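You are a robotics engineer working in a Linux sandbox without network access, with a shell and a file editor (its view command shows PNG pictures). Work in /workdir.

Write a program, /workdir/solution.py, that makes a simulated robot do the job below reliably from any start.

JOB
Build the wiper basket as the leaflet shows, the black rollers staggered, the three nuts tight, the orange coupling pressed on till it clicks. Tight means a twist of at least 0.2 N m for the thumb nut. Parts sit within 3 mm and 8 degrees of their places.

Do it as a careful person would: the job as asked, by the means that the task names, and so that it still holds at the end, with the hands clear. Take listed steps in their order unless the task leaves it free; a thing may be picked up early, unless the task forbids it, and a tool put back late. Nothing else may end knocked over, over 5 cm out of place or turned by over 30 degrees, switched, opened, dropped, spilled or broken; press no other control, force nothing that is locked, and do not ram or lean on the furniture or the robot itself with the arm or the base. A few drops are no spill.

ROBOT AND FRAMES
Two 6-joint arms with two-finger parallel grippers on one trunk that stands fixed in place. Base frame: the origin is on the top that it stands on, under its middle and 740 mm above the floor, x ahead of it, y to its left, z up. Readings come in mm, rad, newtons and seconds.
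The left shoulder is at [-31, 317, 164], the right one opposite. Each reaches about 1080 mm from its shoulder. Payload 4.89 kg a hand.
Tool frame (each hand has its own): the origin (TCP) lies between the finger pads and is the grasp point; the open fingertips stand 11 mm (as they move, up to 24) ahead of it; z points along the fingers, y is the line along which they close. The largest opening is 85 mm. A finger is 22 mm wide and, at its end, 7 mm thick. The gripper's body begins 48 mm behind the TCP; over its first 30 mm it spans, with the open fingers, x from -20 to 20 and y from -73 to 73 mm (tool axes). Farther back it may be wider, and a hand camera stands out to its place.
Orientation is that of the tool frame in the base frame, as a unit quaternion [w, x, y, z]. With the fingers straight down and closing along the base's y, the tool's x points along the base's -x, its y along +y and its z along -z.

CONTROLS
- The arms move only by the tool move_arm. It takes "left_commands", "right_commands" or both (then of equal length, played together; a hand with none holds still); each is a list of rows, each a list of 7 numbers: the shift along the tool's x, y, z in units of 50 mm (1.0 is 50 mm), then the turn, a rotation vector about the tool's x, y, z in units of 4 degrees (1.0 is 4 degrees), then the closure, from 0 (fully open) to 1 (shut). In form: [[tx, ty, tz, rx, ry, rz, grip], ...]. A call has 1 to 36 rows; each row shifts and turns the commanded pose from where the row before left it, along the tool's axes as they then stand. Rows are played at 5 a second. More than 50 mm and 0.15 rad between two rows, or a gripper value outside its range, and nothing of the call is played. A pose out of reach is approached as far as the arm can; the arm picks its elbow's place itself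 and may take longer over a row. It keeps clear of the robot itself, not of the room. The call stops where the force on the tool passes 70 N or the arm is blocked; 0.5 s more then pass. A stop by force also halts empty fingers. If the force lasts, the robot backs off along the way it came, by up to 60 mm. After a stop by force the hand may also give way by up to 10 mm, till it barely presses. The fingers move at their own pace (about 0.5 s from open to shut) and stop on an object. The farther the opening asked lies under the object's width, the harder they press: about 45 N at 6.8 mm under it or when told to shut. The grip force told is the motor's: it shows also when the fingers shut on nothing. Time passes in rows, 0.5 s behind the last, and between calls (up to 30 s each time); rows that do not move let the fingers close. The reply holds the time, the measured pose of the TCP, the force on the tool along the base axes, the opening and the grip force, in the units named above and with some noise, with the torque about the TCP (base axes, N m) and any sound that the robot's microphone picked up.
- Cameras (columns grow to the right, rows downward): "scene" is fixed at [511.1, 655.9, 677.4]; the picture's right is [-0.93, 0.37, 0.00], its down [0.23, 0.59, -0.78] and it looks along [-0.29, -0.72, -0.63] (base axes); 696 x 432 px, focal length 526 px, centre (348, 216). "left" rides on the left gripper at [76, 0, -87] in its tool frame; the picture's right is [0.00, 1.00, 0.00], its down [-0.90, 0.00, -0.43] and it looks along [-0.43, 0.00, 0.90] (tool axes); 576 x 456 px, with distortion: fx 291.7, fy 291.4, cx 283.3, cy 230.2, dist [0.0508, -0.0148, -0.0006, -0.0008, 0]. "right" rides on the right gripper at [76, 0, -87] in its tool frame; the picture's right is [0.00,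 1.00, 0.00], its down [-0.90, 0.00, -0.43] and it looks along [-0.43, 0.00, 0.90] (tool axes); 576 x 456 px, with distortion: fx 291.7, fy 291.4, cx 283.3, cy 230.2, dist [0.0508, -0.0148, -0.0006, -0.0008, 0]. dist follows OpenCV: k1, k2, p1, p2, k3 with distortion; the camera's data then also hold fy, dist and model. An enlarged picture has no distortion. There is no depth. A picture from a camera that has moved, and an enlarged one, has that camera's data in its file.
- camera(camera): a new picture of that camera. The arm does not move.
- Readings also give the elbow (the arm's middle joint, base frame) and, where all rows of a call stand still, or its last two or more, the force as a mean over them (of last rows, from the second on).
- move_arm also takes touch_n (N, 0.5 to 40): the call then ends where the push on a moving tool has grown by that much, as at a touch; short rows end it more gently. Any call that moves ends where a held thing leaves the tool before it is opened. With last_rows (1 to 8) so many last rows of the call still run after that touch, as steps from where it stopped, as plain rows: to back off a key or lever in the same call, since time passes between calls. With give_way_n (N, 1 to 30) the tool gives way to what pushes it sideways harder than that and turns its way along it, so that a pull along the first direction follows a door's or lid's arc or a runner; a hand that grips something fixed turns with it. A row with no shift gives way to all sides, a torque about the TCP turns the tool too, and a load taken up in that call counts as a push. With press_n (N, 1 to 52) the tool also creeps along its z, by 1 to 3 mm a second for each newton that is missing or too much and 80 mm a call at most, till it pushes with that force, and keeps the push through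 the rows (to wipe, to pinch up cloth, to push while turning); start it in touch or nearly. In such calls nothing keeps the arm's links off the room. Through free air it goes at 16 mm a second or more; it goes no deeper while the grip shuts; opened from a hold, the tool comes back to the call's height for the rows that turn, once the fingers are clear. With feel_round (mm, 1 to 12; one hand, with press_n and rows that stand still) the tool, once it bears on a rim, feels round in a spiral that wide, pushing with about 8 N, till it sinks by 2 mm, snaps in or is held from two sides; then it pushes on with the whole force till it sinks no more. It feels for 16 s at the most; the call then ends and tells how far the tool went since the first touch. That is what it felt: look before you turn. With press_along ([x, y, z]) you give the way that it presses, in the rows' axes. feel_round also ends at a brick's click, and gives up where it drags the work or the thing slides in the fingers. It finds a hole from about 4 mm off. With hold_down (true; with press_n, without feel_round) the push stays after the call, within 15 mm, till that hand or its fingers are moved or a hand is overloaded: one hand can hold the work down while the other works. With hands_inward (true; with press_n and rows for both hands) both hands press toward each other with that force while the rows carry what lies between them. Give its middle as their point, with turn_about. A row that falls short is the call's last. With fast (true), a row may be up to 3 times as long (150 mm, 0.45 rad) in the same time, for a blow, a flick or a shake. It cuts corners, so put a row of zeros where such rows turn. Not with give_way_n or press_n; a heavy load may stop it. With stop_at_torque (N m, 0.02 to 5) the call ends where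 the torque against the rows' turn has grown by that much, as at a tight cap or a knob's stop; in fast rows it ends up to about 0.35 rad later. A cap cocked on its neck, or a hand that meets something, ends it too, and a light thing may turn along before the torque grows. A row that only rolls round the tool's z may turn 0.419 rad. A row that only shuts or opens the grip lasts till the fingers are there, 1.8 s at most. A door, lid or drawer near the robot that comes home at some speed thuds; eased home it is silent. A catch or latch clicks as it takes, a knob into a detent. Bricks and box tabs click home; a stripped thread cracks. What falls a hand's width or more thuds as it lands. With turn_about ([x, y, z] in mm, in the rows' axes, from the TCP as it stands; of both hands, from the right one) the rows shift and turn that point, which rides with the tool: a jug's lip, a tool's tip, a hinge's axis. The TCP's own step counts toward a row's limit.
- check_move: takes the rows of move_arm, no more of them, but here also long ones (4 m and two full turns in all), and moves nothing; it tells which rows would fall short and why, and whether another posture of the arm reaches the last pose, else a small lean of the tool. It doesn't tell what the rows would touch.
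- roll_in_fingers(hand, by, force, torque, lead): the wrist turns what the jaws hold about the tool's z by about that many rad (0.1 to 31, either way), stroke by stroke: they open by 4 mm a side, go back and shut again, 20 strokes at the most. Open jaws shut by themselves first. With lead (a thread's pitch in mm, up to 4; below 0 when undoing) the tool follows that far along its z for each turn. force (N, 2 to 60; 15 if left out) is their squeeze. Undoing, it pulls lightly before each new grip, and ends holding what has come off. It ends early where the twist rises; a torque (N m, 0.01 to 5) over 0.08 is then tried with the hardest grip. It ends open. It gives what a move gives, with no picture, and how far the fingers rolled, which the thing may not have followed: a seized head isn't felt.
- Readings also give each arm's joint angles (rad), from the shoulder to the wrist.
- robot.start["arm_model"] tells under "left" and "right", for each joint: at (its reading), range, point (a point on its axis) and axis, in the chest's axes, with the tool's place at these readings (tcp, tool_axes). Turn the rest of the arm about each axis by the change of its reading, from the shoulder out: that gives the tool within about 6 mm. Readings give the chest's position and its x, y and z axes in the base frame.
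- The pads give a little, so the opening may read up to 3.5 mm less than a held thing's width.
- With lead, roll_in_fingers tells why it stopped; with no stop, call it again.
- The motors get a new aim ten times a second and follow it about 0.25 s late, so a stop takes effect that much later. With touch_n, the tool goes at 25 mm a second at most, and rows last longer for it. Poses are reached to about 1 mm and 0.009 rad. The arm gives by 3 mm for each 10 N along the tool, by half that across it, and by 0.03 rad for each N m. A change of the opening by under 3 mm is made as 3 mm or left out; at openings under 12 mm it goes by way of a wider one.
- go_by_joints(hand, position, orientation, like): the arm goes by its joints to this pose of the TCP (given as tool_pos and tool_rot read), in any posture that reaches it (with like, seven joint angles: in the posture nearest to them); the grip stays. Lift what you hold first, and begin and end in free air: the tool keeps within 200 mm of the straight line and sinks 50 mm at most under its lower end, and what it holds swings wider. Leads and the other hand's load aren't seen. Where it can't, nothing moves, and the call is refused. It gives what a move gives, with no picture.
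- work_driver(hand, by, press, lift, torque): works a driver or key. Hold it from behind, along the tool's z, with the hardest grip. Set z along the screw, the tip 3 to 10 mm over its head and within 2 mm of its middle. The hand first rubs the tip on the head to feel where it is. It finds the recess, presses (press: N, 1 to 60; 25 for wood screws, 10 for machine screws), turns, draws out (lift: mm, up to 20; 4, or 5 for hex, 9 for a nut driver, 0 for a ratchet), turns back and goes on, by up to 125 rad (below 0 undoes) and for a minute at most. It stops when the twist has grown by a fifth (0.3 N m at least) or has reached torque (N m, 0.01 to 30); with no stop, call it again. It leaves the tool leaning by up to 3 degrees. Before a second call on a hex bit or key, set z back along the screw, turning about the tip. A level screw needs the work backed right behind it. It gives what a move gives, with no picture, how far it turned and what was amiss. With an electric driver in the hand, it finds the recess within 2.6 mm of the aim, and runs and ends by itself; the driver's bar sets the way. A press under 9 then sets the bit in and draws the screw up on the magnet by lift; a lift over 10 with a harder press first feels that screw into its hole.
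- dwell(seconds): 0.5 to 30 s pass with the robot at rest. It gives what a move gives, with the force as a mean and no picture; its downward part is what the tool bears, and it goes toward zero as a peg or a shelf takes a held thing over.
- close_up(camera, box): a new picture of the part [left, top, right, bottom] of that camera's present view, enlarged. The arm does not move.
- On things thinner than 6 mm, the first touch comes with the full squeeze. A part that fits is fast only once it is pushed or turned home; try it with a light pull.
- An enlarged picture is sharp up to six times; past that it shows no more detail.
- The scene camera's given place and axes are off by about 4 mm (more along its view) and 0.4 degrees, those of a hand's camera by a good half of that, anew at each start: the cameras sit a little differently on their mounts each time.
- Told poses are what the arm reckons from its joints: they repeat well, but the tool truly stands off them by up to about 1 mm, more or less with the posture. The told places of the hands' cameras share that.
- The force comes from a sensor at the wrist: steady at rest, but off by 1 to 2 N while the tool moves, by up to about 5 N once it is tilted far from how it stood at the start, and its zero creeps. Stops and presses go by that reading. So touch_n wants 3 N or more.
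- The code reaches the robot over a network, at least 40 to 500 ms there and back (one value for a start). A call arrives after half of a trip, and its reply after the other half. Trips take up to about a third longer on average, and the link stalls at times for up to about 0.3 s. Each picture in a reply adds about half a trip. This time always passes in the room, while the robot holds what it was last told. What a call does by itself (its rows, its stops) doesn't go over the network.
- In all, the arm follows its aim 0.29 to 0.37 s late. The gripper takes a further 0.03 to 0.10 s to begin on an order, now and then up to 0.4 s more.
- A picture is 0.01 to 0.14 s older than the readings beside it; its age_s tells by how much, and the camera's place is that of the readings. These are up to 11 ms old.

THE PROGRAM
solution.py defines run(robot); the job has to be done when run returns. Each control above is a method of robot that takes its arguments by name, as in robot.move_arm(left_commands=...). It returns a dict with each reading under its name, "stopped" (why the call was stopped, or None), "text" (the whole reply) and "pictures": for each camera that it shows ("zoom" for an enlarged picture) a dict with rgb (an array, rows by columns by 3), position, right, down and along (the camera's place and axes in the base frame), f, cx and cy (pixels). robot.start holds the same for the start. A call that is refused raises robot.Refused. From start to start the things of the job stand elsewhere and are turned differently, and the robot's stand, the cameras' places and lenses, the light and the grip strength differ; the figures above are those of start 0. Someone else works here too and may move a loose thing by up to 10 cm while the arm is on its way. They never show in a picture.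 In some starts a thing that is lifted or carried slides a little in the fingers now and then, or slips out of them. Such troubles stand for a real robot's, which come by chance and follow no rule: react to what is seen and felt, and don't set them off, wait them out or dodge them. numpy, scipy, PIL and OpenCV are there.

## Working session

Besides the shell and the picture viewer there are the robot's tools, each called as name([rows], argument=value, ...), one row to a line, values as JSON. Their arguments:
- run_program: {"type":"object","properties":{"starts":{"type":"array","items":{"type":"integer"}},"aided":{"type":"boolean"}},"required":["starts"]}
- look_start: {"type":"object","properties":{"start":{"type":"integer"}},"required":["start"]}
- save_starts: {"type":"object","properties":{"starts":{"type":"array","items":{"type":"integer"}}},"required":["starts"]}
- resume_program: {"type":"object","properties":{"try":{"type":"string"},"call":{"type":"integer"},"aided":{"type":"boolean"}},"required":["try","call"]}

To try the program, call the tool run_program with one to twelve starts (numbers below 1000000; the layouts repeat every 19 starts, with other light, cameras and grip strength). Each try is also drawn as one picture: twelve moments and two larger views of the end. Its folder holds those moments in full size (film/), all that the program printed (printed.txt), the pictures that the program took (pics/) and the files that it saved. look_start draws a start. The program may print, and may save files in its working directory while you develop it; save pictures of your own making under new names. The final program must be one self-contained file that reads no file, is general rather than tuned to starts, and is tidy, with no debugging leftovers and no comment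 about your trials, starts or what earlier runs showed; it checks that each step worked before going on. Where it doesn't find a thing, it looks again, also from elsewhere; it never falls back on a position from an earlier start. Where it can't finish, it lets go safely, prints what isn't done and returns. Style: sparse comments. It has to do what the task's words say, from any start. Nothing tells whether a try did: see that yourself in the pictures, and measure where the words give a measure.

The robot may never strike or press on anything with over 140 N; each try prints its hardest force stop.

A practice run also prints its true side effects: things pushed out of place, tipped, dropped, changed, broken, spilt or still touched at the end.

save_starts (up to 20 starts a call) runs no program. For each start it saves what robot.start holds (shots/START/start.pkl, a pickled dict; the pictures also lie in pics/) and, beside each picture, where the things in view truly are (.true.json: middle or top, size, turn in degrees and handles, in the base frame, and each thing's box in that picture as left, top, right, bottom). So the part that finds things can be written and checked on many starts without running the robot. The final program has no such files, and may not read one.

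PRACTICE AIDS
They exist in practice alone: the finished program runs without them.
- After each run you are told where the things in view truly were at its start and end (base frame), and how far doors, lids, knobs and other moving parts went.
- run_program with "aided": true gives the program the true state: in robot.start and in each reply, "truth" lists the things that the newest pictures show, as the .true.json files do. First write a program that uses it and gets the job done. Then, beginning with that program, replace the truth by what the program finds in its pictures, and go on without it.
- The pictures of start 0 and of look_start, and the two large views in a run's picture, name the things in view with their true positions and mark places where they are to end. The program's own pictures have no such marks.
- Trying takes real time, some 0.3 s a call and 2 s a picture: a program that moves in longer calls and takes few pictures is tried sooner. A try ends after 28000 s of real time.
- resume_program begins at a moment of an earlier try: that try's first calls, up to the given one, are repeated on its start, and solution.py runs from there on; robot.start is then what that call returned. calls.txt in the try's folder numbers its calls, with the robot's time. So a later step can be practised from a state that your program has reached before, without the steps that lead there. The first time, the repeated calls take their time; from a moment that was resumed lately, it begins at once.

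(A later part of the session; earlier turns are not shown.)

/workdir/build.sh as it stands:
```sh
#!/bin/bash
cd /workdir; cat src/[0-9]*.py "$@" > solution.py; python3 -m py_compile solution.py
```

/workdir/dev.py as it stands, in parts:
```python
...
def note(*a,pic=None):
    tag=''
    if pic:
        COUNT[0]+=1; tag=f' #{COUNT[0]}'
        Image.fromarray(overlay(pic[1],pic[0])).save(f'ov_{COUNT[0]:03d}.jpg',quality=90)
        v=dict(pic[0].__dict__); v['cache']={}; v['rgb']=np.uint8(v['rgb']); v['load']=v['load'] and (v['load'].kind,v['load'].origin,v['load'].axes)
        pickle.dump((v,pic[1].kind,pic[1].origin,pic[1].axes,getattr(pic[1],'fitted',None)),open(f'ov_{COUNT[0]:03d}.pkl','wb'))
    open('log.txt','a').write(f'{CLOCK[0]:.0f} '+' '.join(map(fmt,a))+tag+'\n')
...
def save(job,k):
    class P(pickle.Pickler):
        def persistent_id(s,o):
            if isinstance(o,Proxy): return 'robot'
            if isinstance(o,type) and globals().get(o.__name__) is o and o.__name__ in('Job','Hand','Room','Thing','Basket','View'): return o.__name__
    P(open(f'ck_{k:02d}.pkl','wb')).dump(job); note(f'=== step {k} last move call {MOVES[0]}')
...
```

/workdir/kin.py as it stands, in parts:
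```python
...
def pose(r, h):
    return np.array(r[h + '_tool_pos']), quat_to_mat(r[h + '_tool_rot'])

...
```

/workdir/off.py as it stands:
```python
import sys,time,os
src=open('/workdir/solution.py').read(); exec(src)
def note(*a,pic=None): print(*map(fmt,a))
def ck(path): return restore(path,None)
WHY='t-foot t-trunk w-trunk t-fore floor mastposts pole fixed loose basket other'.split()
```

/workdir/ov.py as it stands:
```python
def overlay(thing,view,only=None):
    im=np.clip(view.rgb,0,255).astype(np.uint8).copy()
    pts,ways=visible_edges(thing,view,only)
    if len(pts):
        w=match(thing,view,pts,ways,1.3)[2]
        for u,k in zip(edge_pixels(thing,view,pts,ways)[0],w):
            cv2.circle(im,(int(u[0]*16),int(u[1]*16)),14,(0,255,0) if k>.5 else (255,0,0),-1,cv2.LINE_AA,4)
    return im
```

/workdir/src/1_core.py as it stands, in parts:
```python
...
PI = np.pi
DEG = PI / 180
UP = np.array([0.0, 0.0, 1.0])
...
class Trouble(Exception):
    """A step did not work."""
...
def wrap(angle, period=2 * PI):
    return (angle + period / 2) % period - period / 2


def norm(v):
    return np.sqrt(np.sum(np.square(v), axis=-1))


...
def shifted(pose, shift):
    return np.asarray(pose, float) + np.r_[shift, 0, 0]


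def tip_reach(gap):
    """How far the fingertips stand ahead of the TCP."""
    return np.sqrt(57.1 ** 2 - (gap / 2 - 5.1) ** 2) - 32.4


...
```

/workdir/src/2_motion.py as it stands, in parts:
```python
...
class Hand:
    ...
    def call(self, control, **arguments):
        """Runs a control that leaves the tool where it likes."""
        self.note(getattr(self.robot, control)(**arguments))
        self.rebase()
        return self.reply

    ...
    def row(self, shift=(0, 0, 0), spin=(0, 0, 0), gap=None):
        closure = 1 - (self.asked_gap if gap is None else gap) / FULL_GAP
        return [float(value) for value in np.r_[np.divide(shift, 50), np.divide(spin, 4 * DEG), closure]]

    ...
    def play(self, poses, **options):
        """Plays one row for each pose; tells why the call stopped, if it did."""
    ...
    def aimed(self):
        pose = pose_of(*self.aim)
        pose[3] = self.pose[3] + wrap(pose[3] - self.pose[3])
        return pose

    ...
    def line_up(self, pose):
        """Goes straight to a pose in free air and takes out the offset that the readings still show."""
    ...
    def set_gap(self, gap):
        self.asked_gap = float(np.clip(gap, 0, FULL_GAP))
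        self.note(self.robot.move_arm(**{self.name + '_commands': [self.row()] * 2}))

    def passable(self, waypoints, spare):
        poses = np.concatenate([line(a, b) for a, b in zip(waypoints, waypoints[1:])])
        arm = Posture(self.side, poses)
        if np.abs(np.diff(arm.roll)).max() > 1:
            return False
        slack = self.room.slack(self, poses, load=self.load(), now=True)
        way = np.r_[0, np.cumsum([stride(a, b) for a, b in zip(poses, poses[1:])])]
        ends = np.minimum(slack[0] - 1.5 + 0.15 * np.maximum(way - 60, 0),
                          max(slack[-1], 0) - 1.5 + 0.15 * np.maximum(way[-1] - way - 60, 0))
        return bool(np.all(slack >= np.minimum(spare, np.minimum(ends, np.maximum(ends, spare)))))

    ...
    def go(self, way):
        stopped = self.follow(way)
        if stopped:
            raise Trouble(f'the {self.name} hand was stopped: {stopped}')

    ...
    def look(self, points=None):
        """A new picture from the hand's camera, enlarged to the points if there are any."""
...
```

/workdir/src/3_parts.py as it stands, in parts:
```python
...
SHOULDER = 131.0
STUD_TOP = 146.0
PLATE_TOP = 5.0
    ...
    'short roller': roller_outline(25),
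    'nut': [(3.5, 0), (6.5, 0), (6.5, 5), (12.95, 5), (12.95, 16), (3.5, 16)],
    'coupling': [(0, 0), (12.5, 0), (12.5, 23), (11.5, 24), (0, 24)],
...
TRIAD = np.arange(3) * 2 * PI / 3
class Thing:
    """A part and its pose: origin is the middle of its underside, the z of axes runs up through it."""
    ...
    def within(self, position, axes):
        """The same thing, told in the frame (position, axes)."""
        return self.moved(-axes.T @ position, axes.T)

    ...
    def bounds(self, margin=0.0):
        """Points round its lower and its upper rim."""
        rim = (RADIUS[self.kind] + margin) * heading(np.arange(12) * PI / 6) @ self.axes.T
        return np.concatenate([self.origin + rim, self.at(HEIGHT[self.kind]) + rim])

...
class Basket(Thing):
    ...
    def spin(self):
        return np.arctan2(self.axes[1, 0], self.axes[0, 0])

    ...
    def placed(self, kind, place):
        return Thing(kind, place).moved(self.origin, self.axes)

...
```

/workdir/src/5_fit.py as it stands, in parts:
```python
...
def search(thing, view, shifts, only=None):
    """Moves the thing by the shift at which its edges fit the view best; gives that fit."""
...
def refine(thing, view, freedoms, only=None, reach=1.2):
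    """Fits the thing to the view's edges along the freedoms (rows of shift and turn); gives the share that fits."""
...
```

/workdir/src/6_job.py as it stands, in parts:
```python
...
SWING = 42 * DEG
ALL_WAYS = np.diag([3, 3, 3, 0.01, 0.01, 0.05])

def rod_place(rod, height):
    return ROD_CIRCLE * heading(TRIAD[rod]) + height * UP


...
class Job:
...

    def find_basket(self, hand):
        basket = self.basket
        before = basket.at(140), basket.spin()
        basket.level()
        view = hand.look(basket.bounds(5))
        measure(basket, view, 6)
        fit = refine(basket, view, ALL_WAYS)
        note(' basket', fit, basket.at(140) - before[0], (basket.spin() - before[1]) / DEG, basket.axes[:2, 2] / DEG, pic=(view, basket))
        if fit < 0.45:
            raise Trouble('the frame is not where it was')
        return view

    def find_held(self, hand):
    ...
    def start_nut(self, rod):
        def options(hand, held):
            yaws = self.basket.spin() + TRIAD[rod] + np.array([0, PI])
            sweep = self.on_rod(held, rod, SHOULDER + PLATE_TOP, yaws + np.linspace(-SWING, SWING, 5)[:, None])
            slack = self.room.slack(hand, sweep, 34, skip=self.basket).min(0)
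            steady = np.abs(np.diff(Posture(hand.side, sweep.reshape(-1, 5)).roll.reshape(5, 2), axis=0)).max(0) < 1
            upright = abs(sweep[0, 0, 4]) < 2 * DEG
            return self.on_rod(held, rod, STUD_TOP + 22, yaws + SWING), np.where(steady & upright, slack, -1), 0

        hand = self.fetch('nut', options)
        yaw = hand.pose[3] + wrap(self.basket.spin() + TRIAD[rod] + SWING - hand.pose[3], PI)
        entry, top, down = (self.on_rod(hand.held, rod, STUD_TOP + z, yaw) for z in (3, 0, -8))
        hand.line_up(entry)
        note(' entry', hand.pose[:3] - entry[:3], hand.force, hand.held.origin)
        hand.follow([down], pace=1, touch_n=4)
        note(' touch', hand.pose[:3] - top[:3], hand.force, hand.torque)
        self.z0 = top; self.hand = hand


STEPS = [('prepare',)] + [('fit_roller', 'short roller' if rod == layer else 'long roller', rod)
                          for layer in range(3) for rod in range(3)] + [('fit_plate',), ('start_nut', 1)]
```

```bash
cd /workdir && sed -n '/step 11/,$p' runs/016_start2/log.txt | cut -c1-200
```

```text
0 === step 11 last move call 0
444 hover right nut [98.3 -44.3] [120.0 -22.0] 14.82
444  seen 0.84 [1.4 -0.3 0.0] #1
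453  gap 26.80 [-0.4 -1.2 0.8] [0.4 -0.8 0.2]
467 aside [320.0 -60.0 0.0] 10.00
467  held 0.80 [-1.0 0.4 0.3] [3.0 -0.0 1.3] #2
474    ! move_arm stopped in row 12 (right hand): the force on the tool changed by as much as {}
474  down [0.3 -1.6 -0.3] [-0.6 -2.2 -0.2]
486 hover right nut [320.3 -61.6] [-180.0 0.0] 13.75
486  seen 0.82 [1.7 0.3 0.0] #3
493  gap 26.80 [-0.2 -1.0 -0.1] [-0.5 -0.0 0.2]
502 ready [-36.4 -0.3] 62.37
502  held 0.69 [-0.2 0.6 -0.7] [0.0 0.0 -0.0] #4
502  basket 0.84 [0.2 0.2 -0.2] 0.18 [-0.1 0.2] #5
508  entry [-0.5 0.1 -0.6] [-0.7 -0.9 -0.8] [-0.5 0.6 28.1]
511    ! move_arm stopped in row 11 (right hand): the force on the tool changed by as much as {}
511  touch [0.6 -0.1 -2.9] [-0.4 -1.3 -0.3] [0.1 -0.0 -0.0]
511 === step 12 last move call 26
513 press [0.6 -0.1 -2.9] -0.10 26.40 [-1.3 -2.3 4.2] [11.0 -2.0 -5.0]
517 turned [-0.2 -0.2 -3.6] -84.09 25.20 [-3.0 -1.9 5.2] [9.0 2.0 5.0]
517  held 0.79 [0.6 -0.5 0.1] [-0.3 0.0 0.0] #6
519 rest [-0.2 -0.2 -3.6] -84.09 25.20 [-4.0 -2.2 5.3] [6.0 1.0 4.0]
521 open [-0.3 -0.3 -3.7] -84.09 34.50 [-0.5 -0.7 -0.7] [11.0 -5.0 3.0]
521   nut at 0.74 [-0.8 0.0 142.3] [-0.0 0.4] #7
525  shut [0.2 -0.1 -5.2] 0.27 26.00 [-0.4 -2.2 -0.1] [32.0 -6.0 5.0]
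527  turned [-0.4 -0.2 -5.5] -84.09 25.60 [-1.5 -1.0 -0.8] [24.0 -4.0 2.0]
532  shut [0.3 -0.5 -5.7] -0.09 26.40 [-0.8 -2.2 -0.5] [24.0 -7.0 4.0]
534  turned [-0.0 -0.6 -6.0] -84.35 26.40 [-1.8 -2.8 -0.5] [15.0 12.0 6.0]
536   nut at 0.78 [-0.9 -0.0 142.1] [-0.0 0.3] #8
540  shut [0.4 -0.3 -5.0] 0.01 26.80 [0.0 -1.0 -0.6] [17.0 -6.0 2.0]
542  turned [0.4 -0.2 -5.2] -84.00 26.80 [-0.5 -0.8 -0.8] [12.0 -7.0 1.0]
547  shut [0.4 -0.2 -5.3] 0.01 26.80 [-0.9 -1.3 -1.1] [15.0 -13.0 3.0]
550  turned [0.6 -0.4 -5.4] -84.09 26.80 [-0.6 -0.8 -0.8] [13.0 -12.0 3.0]
551   nut at 0.79 [-0.8 0.4 141.6] [0.1 0.3] #9
555  shut [0.4 -0.4 -4.9] 0.01 26.80 [-0.2 -1.7 -0.8] [25.0 -3.0 -1.0]
557  turned [0.6 -0.3 -5.2] -84.00 26.80 [0.4 -1.1 -1.0] [16.0 5.0 4.0]
562  shut [0.5 -0.5 -5.3] 0.01 26.40 [0.0 -1.2 -0.9] [14.0 -1.0 2.0]
565  turned [0.7 -0.4 -5.5] -83.99 24.80 [-0.5 -1.2 -1.2] [18.0 -10.0 1.0]
566   nut at 0.72 [-1.1 0.2 141.4] [0.0 0.4] #10
```

```bash
cd /workdir && echo runs/016_start2/ck_12.pkl > resume.txt && cat > exp.py <<'EOF'

def strokes(self):
    hand,z0=self.hand,self.z0; rod=1
    def show(t): note(t,hand.pose[:3]-z0[:3],(hand.pose[3]-z0[3])/DEG,hand.gap,hand.force,hand.torque*100)
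    def rows(r,**o): hand.call('move_arm',**{hand.name+'_commands':r},**o); return hand.reply['stopped']
    def tw(a,g): return hand.row(spin=[0,0,a*DEG],gap=g)
    hand.play([hand.aimed()]*4,press_n=5)
    rows([tw(7,0)]*12+[tw(0,0)]*2,press_n=5); show('turned')
    hand.held=None; hand.set_gap(34)
    self.nz=142.3
    def see():
        n=Thing('nut',self.basket.placed('nut',rod_place(1,self.nz)).origin)
        v=hand.look(n.bounds(6)); search(n,v,np.outer(np.arange(-4,2,.5),UP)); f=refine(n,v,np.diag([1,1,3,.03,.03,0])[:5])
        self.nz=n.origin[2]-self.basket.origin[2]
        note('  nut at',f,(n.origin-self.basket.origin)@self.basket.axes-rod_place(1,0),n.axes[:2,2]/DEG,n.origin[:2]-hand.position[:2]); return n
    n=see()
    def centre(n):
        p=hand.aimed(); p[:3]=n.origin+(tip_reach(26)+4.5)*UP; p[4]=0; hand.line_up(p)
    for k in range(20):
        centre(n)
        if self.nz<136.8: break
        for j in range(2 if self.nz>138 else 1):
            s=rows(([tw(-21,34)]*4+[tw(0,34),tw(0,24)]+[tw(21,24)]*4+[tw(0,24),tw(0,34)])*2)
        show(' ran'); n=see()
    save(self,13)
    for k in range(6):
        rows([tw(-21,34)]*4+[tw(0,34),tw(0,0),tw(0,0)]); show('shut'); t0=hand.torque[2]; out=[]
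        for j in range(14):
            rows([tw(3,0)]*2); out.append(round((hand.torque[2]-t0)*100))
            if hand.torque[2]-t0>.4: break
        note('  torque',out); show('end'); hand.set_gap(34); n=see()
        if max(out)>15: break
    hand.go([shifted(hand.aimed(),[0,0,45])]); self.basket.fitted.append(('nut',rod_place(1,136))); self.find_basket(hand)
Job.strokes=strokes
STEPS+=[('strokes',)]
EOF
./build.sh dev.py exp.py
```

```text
(no output)
```

resume_program(try="runs/016_start2", call=214)

```text
start 2: the program ran to its end; ended at 673 s after 57 calls; force stops 0; side effects: none; picture: runs/017_start2/film.png
truly, at the start (base frame, mm): wiper frame middle [208.0, 20.0, 73.0], turned -108.0 degrees; long roller middle [314.0, 300.0, 23.0], turned -93.0 degrees; long roller middle [295.0, 171.0, 23.0], turned -68.0 degrees; long roller middle [216.0, 171.0, 23.0], turned -79.0 degrees; short roller middle [39.0, 268.0, 13.0], turned -110.0 degrees; long roller middle [15.0, 161.0, 23.0], turned -102.0 degrees; long roller middle [152.0, 179.0, 23.0], turned -104.0 degrees; short roller middle [96.0, 53.0, 13.0], turned -85.0 degrees; top plate middle [212.0, -176.0, 20.0], turned -86.0 degrees; thumb nut middle [100.0, -44.0, 8.0], turned -106.0 degrees; thumb nut middle [125.0, -174.0, 8.0], turned -80.0 degrees; thumb nut middle [66.0, -288.0, 8.0], turned -125.0 degrees; drive coupling middle [237.0, -309.0, 16.0], turned -114.0 degrees; leaflet middle [452.0, 27.0, 133.0], turned -90.0 degrees
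truly, at the end (base frame, mm): wiper frame middle [255.0, -13.0, 73.0], turned 132.0 degrees; short roller middle [220.0, -2.0, 72.0], turned 139.0 degrees; long roller middle [220.0, -2.0, 37.0], turned 169.0 degrees; short roller middle [262.0, -49.0, 117.0], turned 129.0 degrees; long roller middle [220.0, -2.0, 107.0], turned 139.0 degrees; long roller middle [262.0, -49.0, 82.0], turned 135.0 degrees; long roller middle [262.0, -49.0, 37.0], turned 134.0 degrees; top plate middle [255.0, -12.0, 151.0], turned 132.0 degrees; thumb nut middle [221.0, -2.0, 144.0], turned 142.0 degrees; thumb nut middle [125.0, -174.0, 8.0], turned -80.0 degrees; thumb nut middle [66.0, -288.0, 8.0], turned -125.0 degrees; drive coupling middle [237.0, -309.0, 16.0], turned -114.0 degrees; leaflet middle [452.0, 27.0, 133.0], turned -90.0 degrees
                            ~~~~~~~~~~~~~~~~^^^^^^
  File "solution.py", line 1043, in find_basket
    raise Trouble('the frame is not where it was')
<run_path>.Trouble: the frame is not where it was
```

```bash
cd /workdir && cat runs/017_start2/log.txt | cut -c1-200
```

```text
0 === step 12 last move call 0
517 turned [-0.4 -0.3 -3.7] -84.19 25.20 [-1.4 -2.1 4.7] [10.0 -9.0 6.0]
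519   nut at 0.73 [-0.4 0.3 142.4] [-0.1 0.5] [0.0 -0.2]
538  ran [-0.0 -0.0 -3.4] -83.99 34.10 [-0.7 -0.8 -1.1] [8.0 -7.0 -1.0]
538   nut at 0.77 [-0.5 0.3 141.6] [-0.1 0.4] [-0.4 -0.6]
555  ran [-0.4 -0.8 -3.1] -84.35 34.50 [-0.5 -1.5 -1.2] [22.0 -6.0 0.0]
555   nut at 0.74 [-0.1 1.0 140.8] [-0.2 0.4] [-0.6 -0.3]
572  ran [-0.5 -0.9 -5.3] -84.09 34.50 [0.1 -1.1 -1.2] [15.0 3.0 1.0]
572   nut at 0.77 [-0.4 1.5 139.8] [-0.2 0.5] [-0.4 -0.7]
589  ran [-1.0 -1.9 -5.3] -84.09 34.10 [0.3 -1.6 -1.5] [21.0 8.0 -1.0]
589   nut at 0.75 [-0.4 2.3 138.8] [-0.5 0.6] [-0.1 -0.5]
608  ran [-1.6 -2.7 -6.8] -84.09 34.10 [-0.3 -1.6 -1.2] [25.0 -2.0 -1.0]
608   nut at 0.77 [0.1 3.2 138.0] [-0.1 0.4] [-0.3 -0.4]
625  ran [-2.0 -3.8 -7.7] -84.09 34.10 [-0.3 -1.6 -1.0] [25.0 -4.0 2.0]
625   nut at 0.76 [0.1 4.2 137.1] [-0.1 0.5] [-0.1 -0.3]
634    ! move_arm stopped in row 23 (right hand): the held thing left the tool; the commanded {}
634  ran [-1.9 -3.7 -7.9] -83.68 25.20 [-0.5 -2.3 -1.2] [28.0 -2.0 8.0]
634   nut at 0.20 [-2.2 0.2 137.7] [-6.0 7.1] [3.1 2.8]
644  ran [1.8 -0.2 -8.1] -83.84 33.50 [-0.8 -1.6 -1.4] [24.0 0.0 0.0]
644   nut at 0.29 [0.8 -2.9 133.4] [2.6 -3.7] [-2.5 3.1]
647 === step 13 last move call 38
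650 shut [-0.9 2.6 -11.5] 0.52 26.00 [1.6 -4.2 -0.5] [24.0 -15.0 9.0]
669   torque [15, 17, 15, 11, 19, 13, 11, 12, 14, 11, 10, 5, 5, 10]
669 end [-0.9 3.7 -12.4] -83.27 26.00 [0.7 0.5 -1.3] [35.0 5.0 19.0]
670   nut at 0.26 [-0.8 -3.6 133.0] [-6.1 -9.2] [2.5 0.4]
673  basket 0.19 [3.0 7.6 -4.2] -1.27 [0.1 -0.3] #1
673 FAILED Traceback (most recent call last):
  File "solution.py", line 1314, in run
    getattr(job,name)(*a)
    ~~~~~~~~~~~~~~~~~^^^^
  File "solution.py", line 1349, in strokes
    hand.go([shifted(hand.aimed(),[0,0,45])]); self.basket.fitted.append(('nut',rod_place(1,136))); self.find_basket(hand)
                                                                                                    ~~~~~~~~~~~~~~~~^^^^^^
  File "solution.py", line 1043, in find_basket
    raise Trouble('the frame is not where it was')
<run_path>.Trouble: the frame is not where it was
```

```bash
cd /workdir
sed -i 's/(12.95, 5), (12.95, 16)/(13, 5), (13, 16)/' src/3_parts.py && cat > exp.py <<'EOF'

def tools(self):
    hand,z0=self.hand,self.z0
    def show(t): note(t,hand.pose[:3]-z0[:3],(hand.pose[3]-z0[3])/DEG,hand.gap,hand.force,hand.torque*100)
    def rows(r,**o): hand.call('move_arm',**{hand.name+'_commands':r},**o); return hand.reply['stopped']
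    def tw(a,g,z=0): return hand.row([0,0,z],[0,0,a*DEG],g)
    def see():
        n=Thing('nut',self.np)
        v=hand.look(n.bounds(6)); search(n,v,np.outer(np.arange(-2,1,.5),UP)); f=refine(n,v,np.diag([1,1,3,.03,.03,0])[:5])
        self.np=n.origin; self.nz=n.origin[2]-self.basket.origin[2]
        note('  nut at',f,(n.origin-self.basket.origin)@self.basket.axes-rod_place(1,0),n.origin[:2]-hand.position[:2]); return n
    def centre(n):
        p=hand.aimed(); p[:3]=n.origin+(tip_reach(26)+4.5)*UP; p[4]=0; hand.line_up(p)
    return hand,show,rows,tw,see,centre
def strokes(self):
    hand,show,rows,tw,see,centre=tools(self)
    hand.play([hand.aimed()]*4,press_n=5)
    rows([tw(7,0)]*12+[tw(0,0)]*2,press_n=5); show('turned')
    hand.held=None; hand.set_gap(34)
    self.np=self.basket.placed('nut',rod_place(1,142.3)).origin
    for k in range(20):
        centre(see()); n=min(int((self.nz-136.8)/.233),6)
        if n<1: break
        for j in range(0,n,3): rows(([tw(-21,34)]*4+[tw(0,34),tw(0,24)]+[tw(21,24)]*4+[tw(0,24),tw(0,34)])*min(3,n-j))
    for k in range(8):
        rows([tw(-21,34)]*4+[tw(0,34),tw(0,24),tw(0,24)])
        s=rows([tw(6,24)]*14+[tw(0,24)],stop_at_torque=.1); show('slow'); hand.set_gap(34); see()
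        if s: break
    hand.set_gap(34)
def tight(self):
    hand,show,rows,tw,see,centre=tools(self)
    a=(self.z0[3]-hand.pose[3])/DEG; rows([tw(-a/4,34)]*4+[tw(0,34)]); centre(see()); show('open'); t0=hand.torque[2]
    rows([tw(0,0)]*2); show('shut'); rows([tw(0,0)]*4,press_n=40); show('pressed'); out=[]
    for j in range(22):
        rows([tw(1,0)]*2); out.append(round((hand.torque[2]-t0)*100))
        if hand.torque[2]-t0>.6: break
    note('  torque',out); show('end'); rows([tw(0,0)]*4,press_n=1); show('eased'); hand.set_gap(34); n=see()
    hand.go([shifted(hand.aimed(),[0,0,45])]); self.basket.fitted.append(('nut',rod_place(1,136))); self.find_basket(hand)
Job.strokes=strokes; Job.tight=tight
STEPS+=[('strokes',),('tight',)]
EOF
./build.sh dev.py exp.py
```

```text
(no output)
```

resume_program(try="runs/016_start2", call=214)

```text
start 2: the program ran to its end; ended at 642 s after 35 calls; force stops 0; side effects: wb top is still touched; wb nut0 is still touched; picture: runs/018_start2/film.png
truly, at the start (base frame, mm): wiper frame middle [208.0, 20.0, 73.0], turned -108.0 degrees; long roller middle [314.0, 300.0, 23.0], turned -93.0 degrees; long roller middle [295.0, 171.0, 23.0], turned -68.0 degrees; long roller middle [216.0, 171.0, 23.0], turned -79.0 degrees; short roller middle [39.0, 268.0, 13.0], turned -110.0 degrees; long roller middle [15.0, 161.0, 23.0], turned -102.0 degrees; long roller middle [152.0, 179.0, 23.0], turned -104.0 degrees; short roller middle [96.0, 53.0, 13.0], turned -85.0 degrees; top plate middle [212.0, -176.0, 20.0], turned -86.0 degrees; thumb nut middle [100.0, -44.0, 8.0], turned -106.0 degrees; thumb nut middle [125.0, -174.0, 8.0], turned -80.0 degrees; thumb nut middle [66.0, -288.0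, 8.0], turned -125.0 degrees; drive coupling middle [237.0, -309.0, 16.0], turned -114.0 degrees; leaflet middle [452.0, 27.0, 133.0], turned -90.0 degrees
truly, at the end (base frame, mm): wiper frame middle [209.0, 27.0, 73.0], turned -121.0 degrees; short roller middle [209.0, -9.0, 72.0], turned -114.0 degrees; long roller middle [179.0, 46.0, 107.0], turned -106.0 degrees; long roller middle [179.0, 46.0, 62.0], turned -82.0 degrees; long roller middle [209.0, -9.0, 37.0], turned -85.0 degrees; long roller middle [209.0, -9.0, 107.0], turned -114.0 degrees; long roller middle [241.0, 45.0, 82.0], turned -119.0 degrees; long roller middle [241.0, 45.0, 37.0], turned -120.0 degrees; short roller middle [178.0, 46.0, 27.0], turned -111.0 degrees; top plate middle [209.0, 28.0, 151.0], turned -121.0 degrees; thumb nut middle [209.0, -8.0, 144.0], turned -87.0 degrees; thumb nut middle [125.0, -174.0, 8.0], turned -80.0 degrees; thumb nut middle [66.0, -288.0, 8.0], turned -125.0 degrees; drive coupling middle [237.0, -309.0, 16.0], turned -114.0 degrees; leaflet middle [452.0, 27.0, 133.0], turned -90.0 degrees
se)])
    ~~~~~~~^^^^^^^^^^^^^^^^^^^
  File "solution.py", line 416, in go
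    raise Trouble(f'the {self.name} hand was stopped: {stopped}')
<run_path>.Trouble: the right hand was stopped: fell short
```

```bash
cd /workdir && d=$(ls -d runs/*_start2 | tail -1); echo $d; cut -c1-200 $d/log.txt
```

```text
runs/018_start2
0 === step 12 last move call 0
517 turned [-0.4 -0.3 -3.7] -84.19 25.20 [-1.4 -2.1 4.7] [10.0 -9.0 6.0]
519   nut at 0.73 [-0.5 0.0 142.1] [0.1 0.0]
544   nut at 0.73 [-0.4 0.5 140.7] [-0.4 -0.4]
569   nut at 0.74 [-0.8 0.7 139.5] [-0.2 -0.6]
581    ! move_arm stopped in row 33 (right hand): the held thing left the tool; the commanded {}
592   nut at 0.74 [0.8 -0.5 138.2] [-1.4 1.5]
617   nut at 0.31 [2.8 -5.0 130.9] [-1.0 4.9]
622    ! move_arm stopped in row 7 (right hand): the held thing left the tool; the commanded  {}
628 slow [-2.7 5.4 -14.1] -53.28 24.80 [-3.5 -2.9 -0.6] [29.0 1.0 6.0]
630   nut at 0.26 [0.3 -8.0 127.7] [3.3 1.7]
635    ! move_arm stopped in row 5 (right hand): the torque grew by the amount asked; the com {}
635 slow [-1.9 5.2 -13.7] 14.81 25.20 [-1.1 -2.9 -1.2] [39.0 -16.0 -6.0]
636   nut at 0.28 [3.1 -9.2 125.7] [1.0 4.4]
638 === step 13 last move call 32
640   nut at 0.17 [2.6 -7.6 123.5] [0.9 2.6]
642 FAILED line 1348, in tight
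    a=(self.z0[3]-hand.pose[3])/DEG; rows([tw(-a/4,34)]*4+[tw(0,34)]); centre(see()); show('open'); t0=hand.torque[2]
                                                                       ~~~~~~^^^^^^^
  File "solution.py", line 1329, in centre
    p=hand.aimed(); p[:3]=n.origin+(tip_reach(26)+4.5)*UP; p[4]=0; hand.line_up(p)
                                                                   ~~~~~~~~~~~~^^^
  File "solution.py", line 336, in line_up
    self.go([self.near(pose)])
    ~~~~~~~^^^^^^^^^^^^^^^^^^^
  File "solution.py", line 416, in go
    raise Trouble(f'the {self.name} hand was stopped: {stopped}')
<run_path>.Trouble: the right hand was stopped: fell short
```

```bash
cd /workdir && python3 - <<'EOF'
s=open('src/2_motion.py').read()
s=s.replace('''    def passable(self''','''    def twist(self, turns, **options):
        """Rolls the upright tool on the spot; each turn is (yaw to reach, angle per row, gap)."""
        rows, yaw = [], self.aimed()[3]
        for goal, step, gap in turns:
            angle, yaw, self.asked_gap = wrap(yaw - goal), goal, gap
            count = max(int(np.ceil(abs(angle) / step)), 1)
            rows += [self.row(spin=[0, 0, angle / count * (abs(angle) > 1e-6)])] * count
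        place = self.aim[0]
        self.call('move_arm', **{self.name + '_commands': rows}, **options)
        if 'press_n' not in options and norm(place - self.position) < 3:
            self.aim = (place, self.aim[1])
        return self.reply['stopped']

    def passable(self''')
open('src/2_motion.py','w').write(s)
s=open('src/6_job.py').read()
s=s.replace('''        self.z0 = top; self.hand = hand
''','''        self.z0 = top; self.hand = hand

    def swing(self, hand, rod):
        """The yaws between which the fingers can turn the nut without meeting the hub."""
        across = hand.pose[3] + wrap(self.basket.spin() + TRIAD[rod] - hand.pose[3], PI)
        return across + SWING, across - SWING

    def find_nut(self, hand, rod, height):
        """Measures the basket and the height of the nut between the open fingers, and centres them on it."""
        basket = self.basket
        nut = basket.placed('nut', rod_place(rod, height))
        view = self.find_basket(hand, [*basket.placed('plate', SHOULDER * UP).bounds()[:12], *nut.bounds(3)], nut)
        nut = basket.placed('nut', rod_place(rod, height))
        search(nut, view, np.outer(np.arange(-3, 3, 0.25), UP))
        fit = refine(nut, view, np.array([np.r_[UP, 0, 0, 0]]))
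        height = nut.within(basket.origin, basket.axes).origin[2]
        note('  nut', fit, height, nut.origin[:2] - hand.position[:2])
        if fit < 0.45:
            raise Trouble('the nut is not on its stud')
        hand.line_up(np.r_[nut.origin + (tip_reach(26) + 5) * UP, hand.aimed()[3], 0])
        return height

    def run_nut(self, rod):
        hand = self.hand
        start, end = self.swing(hand, rod)
        hand.twist([(start, 1, 0)] * 3 + [(end, 7 * DEG, 0)] + [(end, 1, 0)] * 2, press_n=5)
        note(' turned', hand.position - self.z0[:3], hand.force)
        hand.held = None
        hand.set_gap(NUT_OPEN)
        height = STUD_TOP - 3.7
        for _ in range(20):
            height = self.find_nut(hand, rod, height)
            count = min(int((height - NUT_SEAT - 0.55) / STROKE), 3)
            if count < 1:
                break
            start, end = self.swing(hand, rod)
            stroke = [(start, 0.4, NUT_OPEN), (start, 1, NUT_OPEN), (start, 1, 0), (end, 0.4, 0), (end, 1, 0), (end, 1, NUT_OPEN)]
            if hand.twist(stroke * count):
                hand.set_gap(NUT_OPEN)
            height -= count * STROKE
        for _ in range(10):
            start, end = self.swing(hand, rod)
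            hand.twist([(start, 0.4, NUT_OPEN), (start, 1, NUT_OPEN), (start, 1, 0), (start, 1, 0)])
            stopped = hand.twist([(end, 5 * DEG, 0), (end, 1, 0)], stop_at_torque=0.12)
            note(' slow', (hand.pose[3] - start) / DEG, hand.torque * 100, hand.force)
            hand.set_gap(NUT_OPEN)
            height = self.find_nut(hand, rod, height)
            if stopped:
                break
        self.height = height
''')
s=s.replace("('start_nut', 1)]","('start_nut', 1), ('run_nut', 1)]")
s=s.replace("ALL_WAYS =","NUT_OPEN = 34\nNUT_SEAT = SHOULDER + PLATE_TOP\nSTROKE = SWING / PI\nALL_WAYS =")
s=s.replace("def find_basket(self, hand):","def find_basket(self, hand, points=None, before_it=None):").replace("view = hand.look(basket.bounds(5))\n","view = hand.look(basket.bounds(5) if points is None else np.array(points))\n        view.load = view.load or before_it\n")
s=s.replace("""        if fit < 0.45:
            raise Trouble('the frame is not where it was')
""","""        if fit < 0.45:
            raise Trouble('the frame is not where it was')
        view.load = None
""")
open('src/6_job.py','w').write(s)
EOF
cat > exp.py <<'EOF'

def tight(self):
    hand,rod=self.hand,1; start,end=self.swing(hand,rod); z0=hand.position
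    def show(t): note(t,hand.pose[:3]-z0,(hand.pose[3]-start)/DEG,hand.gap,hand.force,hand.torque*100)
    hand.twist([(start,.4,NUT_OPEN),(start,1,NUT_OPEN)]); show('open'); t0=hand.torque[2]
    hand.twist([(start,1,0)]*2); show('shut'); hand.twist([(start,1,0)]*4,press_n=40); show('pressed'); out=[]
    for j in range(1,16):
        hand.twist([(start-j*2*DEG,DEG,0)]); out.append(round((hand.torque[2]-t0)*100))
        if hand.torque[2]-t0>.6: break
    note('  torque',out); show('end'); y=hand.aimed()[3]; hand.twist([(y,1,0)]*4,press_n=1); show('eased'); hand.set_gap(34); show('open')
    self.find_nut(hand,rod,self.height)
    hand.go([shifted(hand.aimed(),[0,0,45])]); self.basket.fitted.append(('nut',rod_place(1,136))); self.find_basket(hand)
Job.tight=tight
STEPS+=[('tight',)]
EOF
./build.sh dev.py exp.py
```

```text
(no output)
```

resume_program(try="runs/016_start2", call=214)

```text
start 2: the program ran to its end; ended at 650 s after 34 calls; force stops 0; side effects: wb nut0 is still touched; picture: runs/019_start2/film.png
truly, at the start (base frame, mm): wiper frame middle [208.0, 20.0, 73.0], turned -108.0 degrees; long roller middle [314.0, 300.0, 23.0], turned -93.0 degrees; long roller middle [295.0, 171.0, 23.0], turned -68.0 degrees; long roller middle [216.0, 171.0, 23.0], turned -79.0 degrees; short roller middle [39.0, 268.0, 13.0], turned -110.0 degrees; long roller middle [15.0, 161.0, 23.0], turned -102.0 degrees; long roller middle [152.0, 179.0, 23.0], turned -104.0 degrees; short roller middle [96.0, 53.0, 13.0], turned -85.0 degrees; top plate middle [212.0, -176.0, 20.0], turned -86.0 degrees; thumb nut middle [100.0, -44.0, 8.0], turned -106.0 degrees; thumb nut middle [125.0, -174.0, 8.0], turned -80.0 degrees; thumb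 nut middle [66.0, -288.0, 8.0], turned -125.0 degrees; drive coupling middle [237.0, -309.0, 16.0], turned -114.0 degrees; leaflet middle [452.0, 27.0, 133.0], turned -90.0 degrees
truly, at the end (base frame, mm): wiper frame middle [231.0, 13.0, 73.0], turned 158.0 degrees; short roller middle [195.0, 8.0, 72.0], turned 166.0 degrees; long roller middle [195.0, 8.0, 37.0], turned -164.0 degrees; short roller middle [253.0, -16.0, 117.0], turned 152.0 degrees; long roller middle [195.0, 8.0, 107.0], turned 167.0 degrees; long roller middle [253.0, -16.0, 82.0], turned 160.0 degrees; long roller middle [253.0, -16.0, 37.0], turned 159.0 degrees; top plate middle [230.0, 13.0, 151.0], turned 158.0 degrees; thumb nut middle [195.0, 8.0, 144.0], turned 168.0 degrees; thumb nut middle [125.0, -174.0, 8.0], turned -80.0 degrees; thumb nut middle [66.0, -288.0, 8.0], turned -125.0 degrees; drive coupling middle [237.0, -309.0, 16.0], turned -114.0 degrees; leaflet middle [452.0, 27.0, 133.0], turned -90.0 degrees
HOULDER * UP).bounds()[:12], *nut.bounds(3)], nut)
  File "solution.py", line 1060, in find_basket
    raise Trouble('the frame is not where it was')
<run_path>.Trouble: the frame is not where it was
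```

```bash
cd /workdir && d=$(ls -d runs/*_start2 | tail -1); echo $d; cut -c1-160 $d/log.txt
```

```text
runs/019_start2
0 === step 12 last move call 0
516  turned [-0.3 -0.3 -3.6] [-0.7 -2.7 4.5]
518  basket 0.80 [-0.1 -0.7 0.2] 0.43 [-0.4 -0.0] #1
518   nut 0.75 142.84 [-0.4 -0.4]
533  basket 0.80 [0.1 -0.8 0.3] -0.61 [-0.4 -0.1] #2
533   nut 0.73 142.39 [-0.9 -1.0]
549  basket 0.83 [-0.1 -1.7 -0.1] -1.94 [-0.4 -0.3] #3
549   nut 0.71 141.92 [-0.8 -1.7]
564  basket 0.83 [0.1 -0.9 -0.1] -1.07 [-0.4 -0.3] #4
564   nut 0.69 141.26 [-0.6 -1.2]
579  basket 0.84 [-0.2 -1.2 -0.0] -1.18 [-0.4 -0.3] #5
579   nut 0.68 140.67 [-0.9 -1.3]
593  basket 0.83 [0.2 -1.0 0.2] -1.07 [-0.4 -0.3] #6
593   nut 0.67 140.02 [-0.8 -1.3]
607  basket 0.83 [-0.3 -0.6 0.1] -1.11 [-0.5 -0.4] #7
607   nut 0.70 139.51 [-1.1 -1.1]
621  basket 0.81 [-0.1 -1.2 -0.2] -1.10 [-0.4 -0.4] #8
621   nut 0.70 138.84 [-0.9 -1.3]
635  basket 0.81 [-0.1 -1.2 0.2] -1.15 [-0.4 -0.3] #9
635   nut 0.71 137.82 [-1.1 -1.2]
648    ! move_arm stopped in row 34 (right hand): the held thing left the tool; the commanded {}
650  basket 0.19 [2.8 -0.3 -0.2] -1.33 [0.9 0.7] #10
650 FAILED Traceback (most recent call last):
  File "solution.py", line 1381, in run
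    getattr(job,name)(*a)
    ~~~~~~~~~~~~~~~~~^^^^
  File "solution.py", line 1312, in run_nut
    height = self.find_nut(hand, rod, height)
  File "solution.py", line 1292, in find_nut
    view = self.find_basket(hand, [*basket.placed('plate', SHOULDER * UP).bounds()[:12], *nut.bounds(3)], nut)
  File "solution.py", line 1060, in find_basket
    raise Trouble('the frame is not where it was')
<run_path>.Trouble: the frame is not where it was
```

```bash
cd /workdir && wc -l src/*.py dev.py exp.py && cat build.sh
```

```text
  168 src/1_core.py
  282 src/2_motion.py
  115 src/3_parts.py
  206 src/4_vision.py
  169 src/5_fit.py
  394 src/6_job.py
   49 dev.py
   14 exp.py
 1397 total
#!/bin/bash
cd /workdir; cat src/[0-9]*.py "$@" > solution.py; python3 -m py_compile solution.py
```

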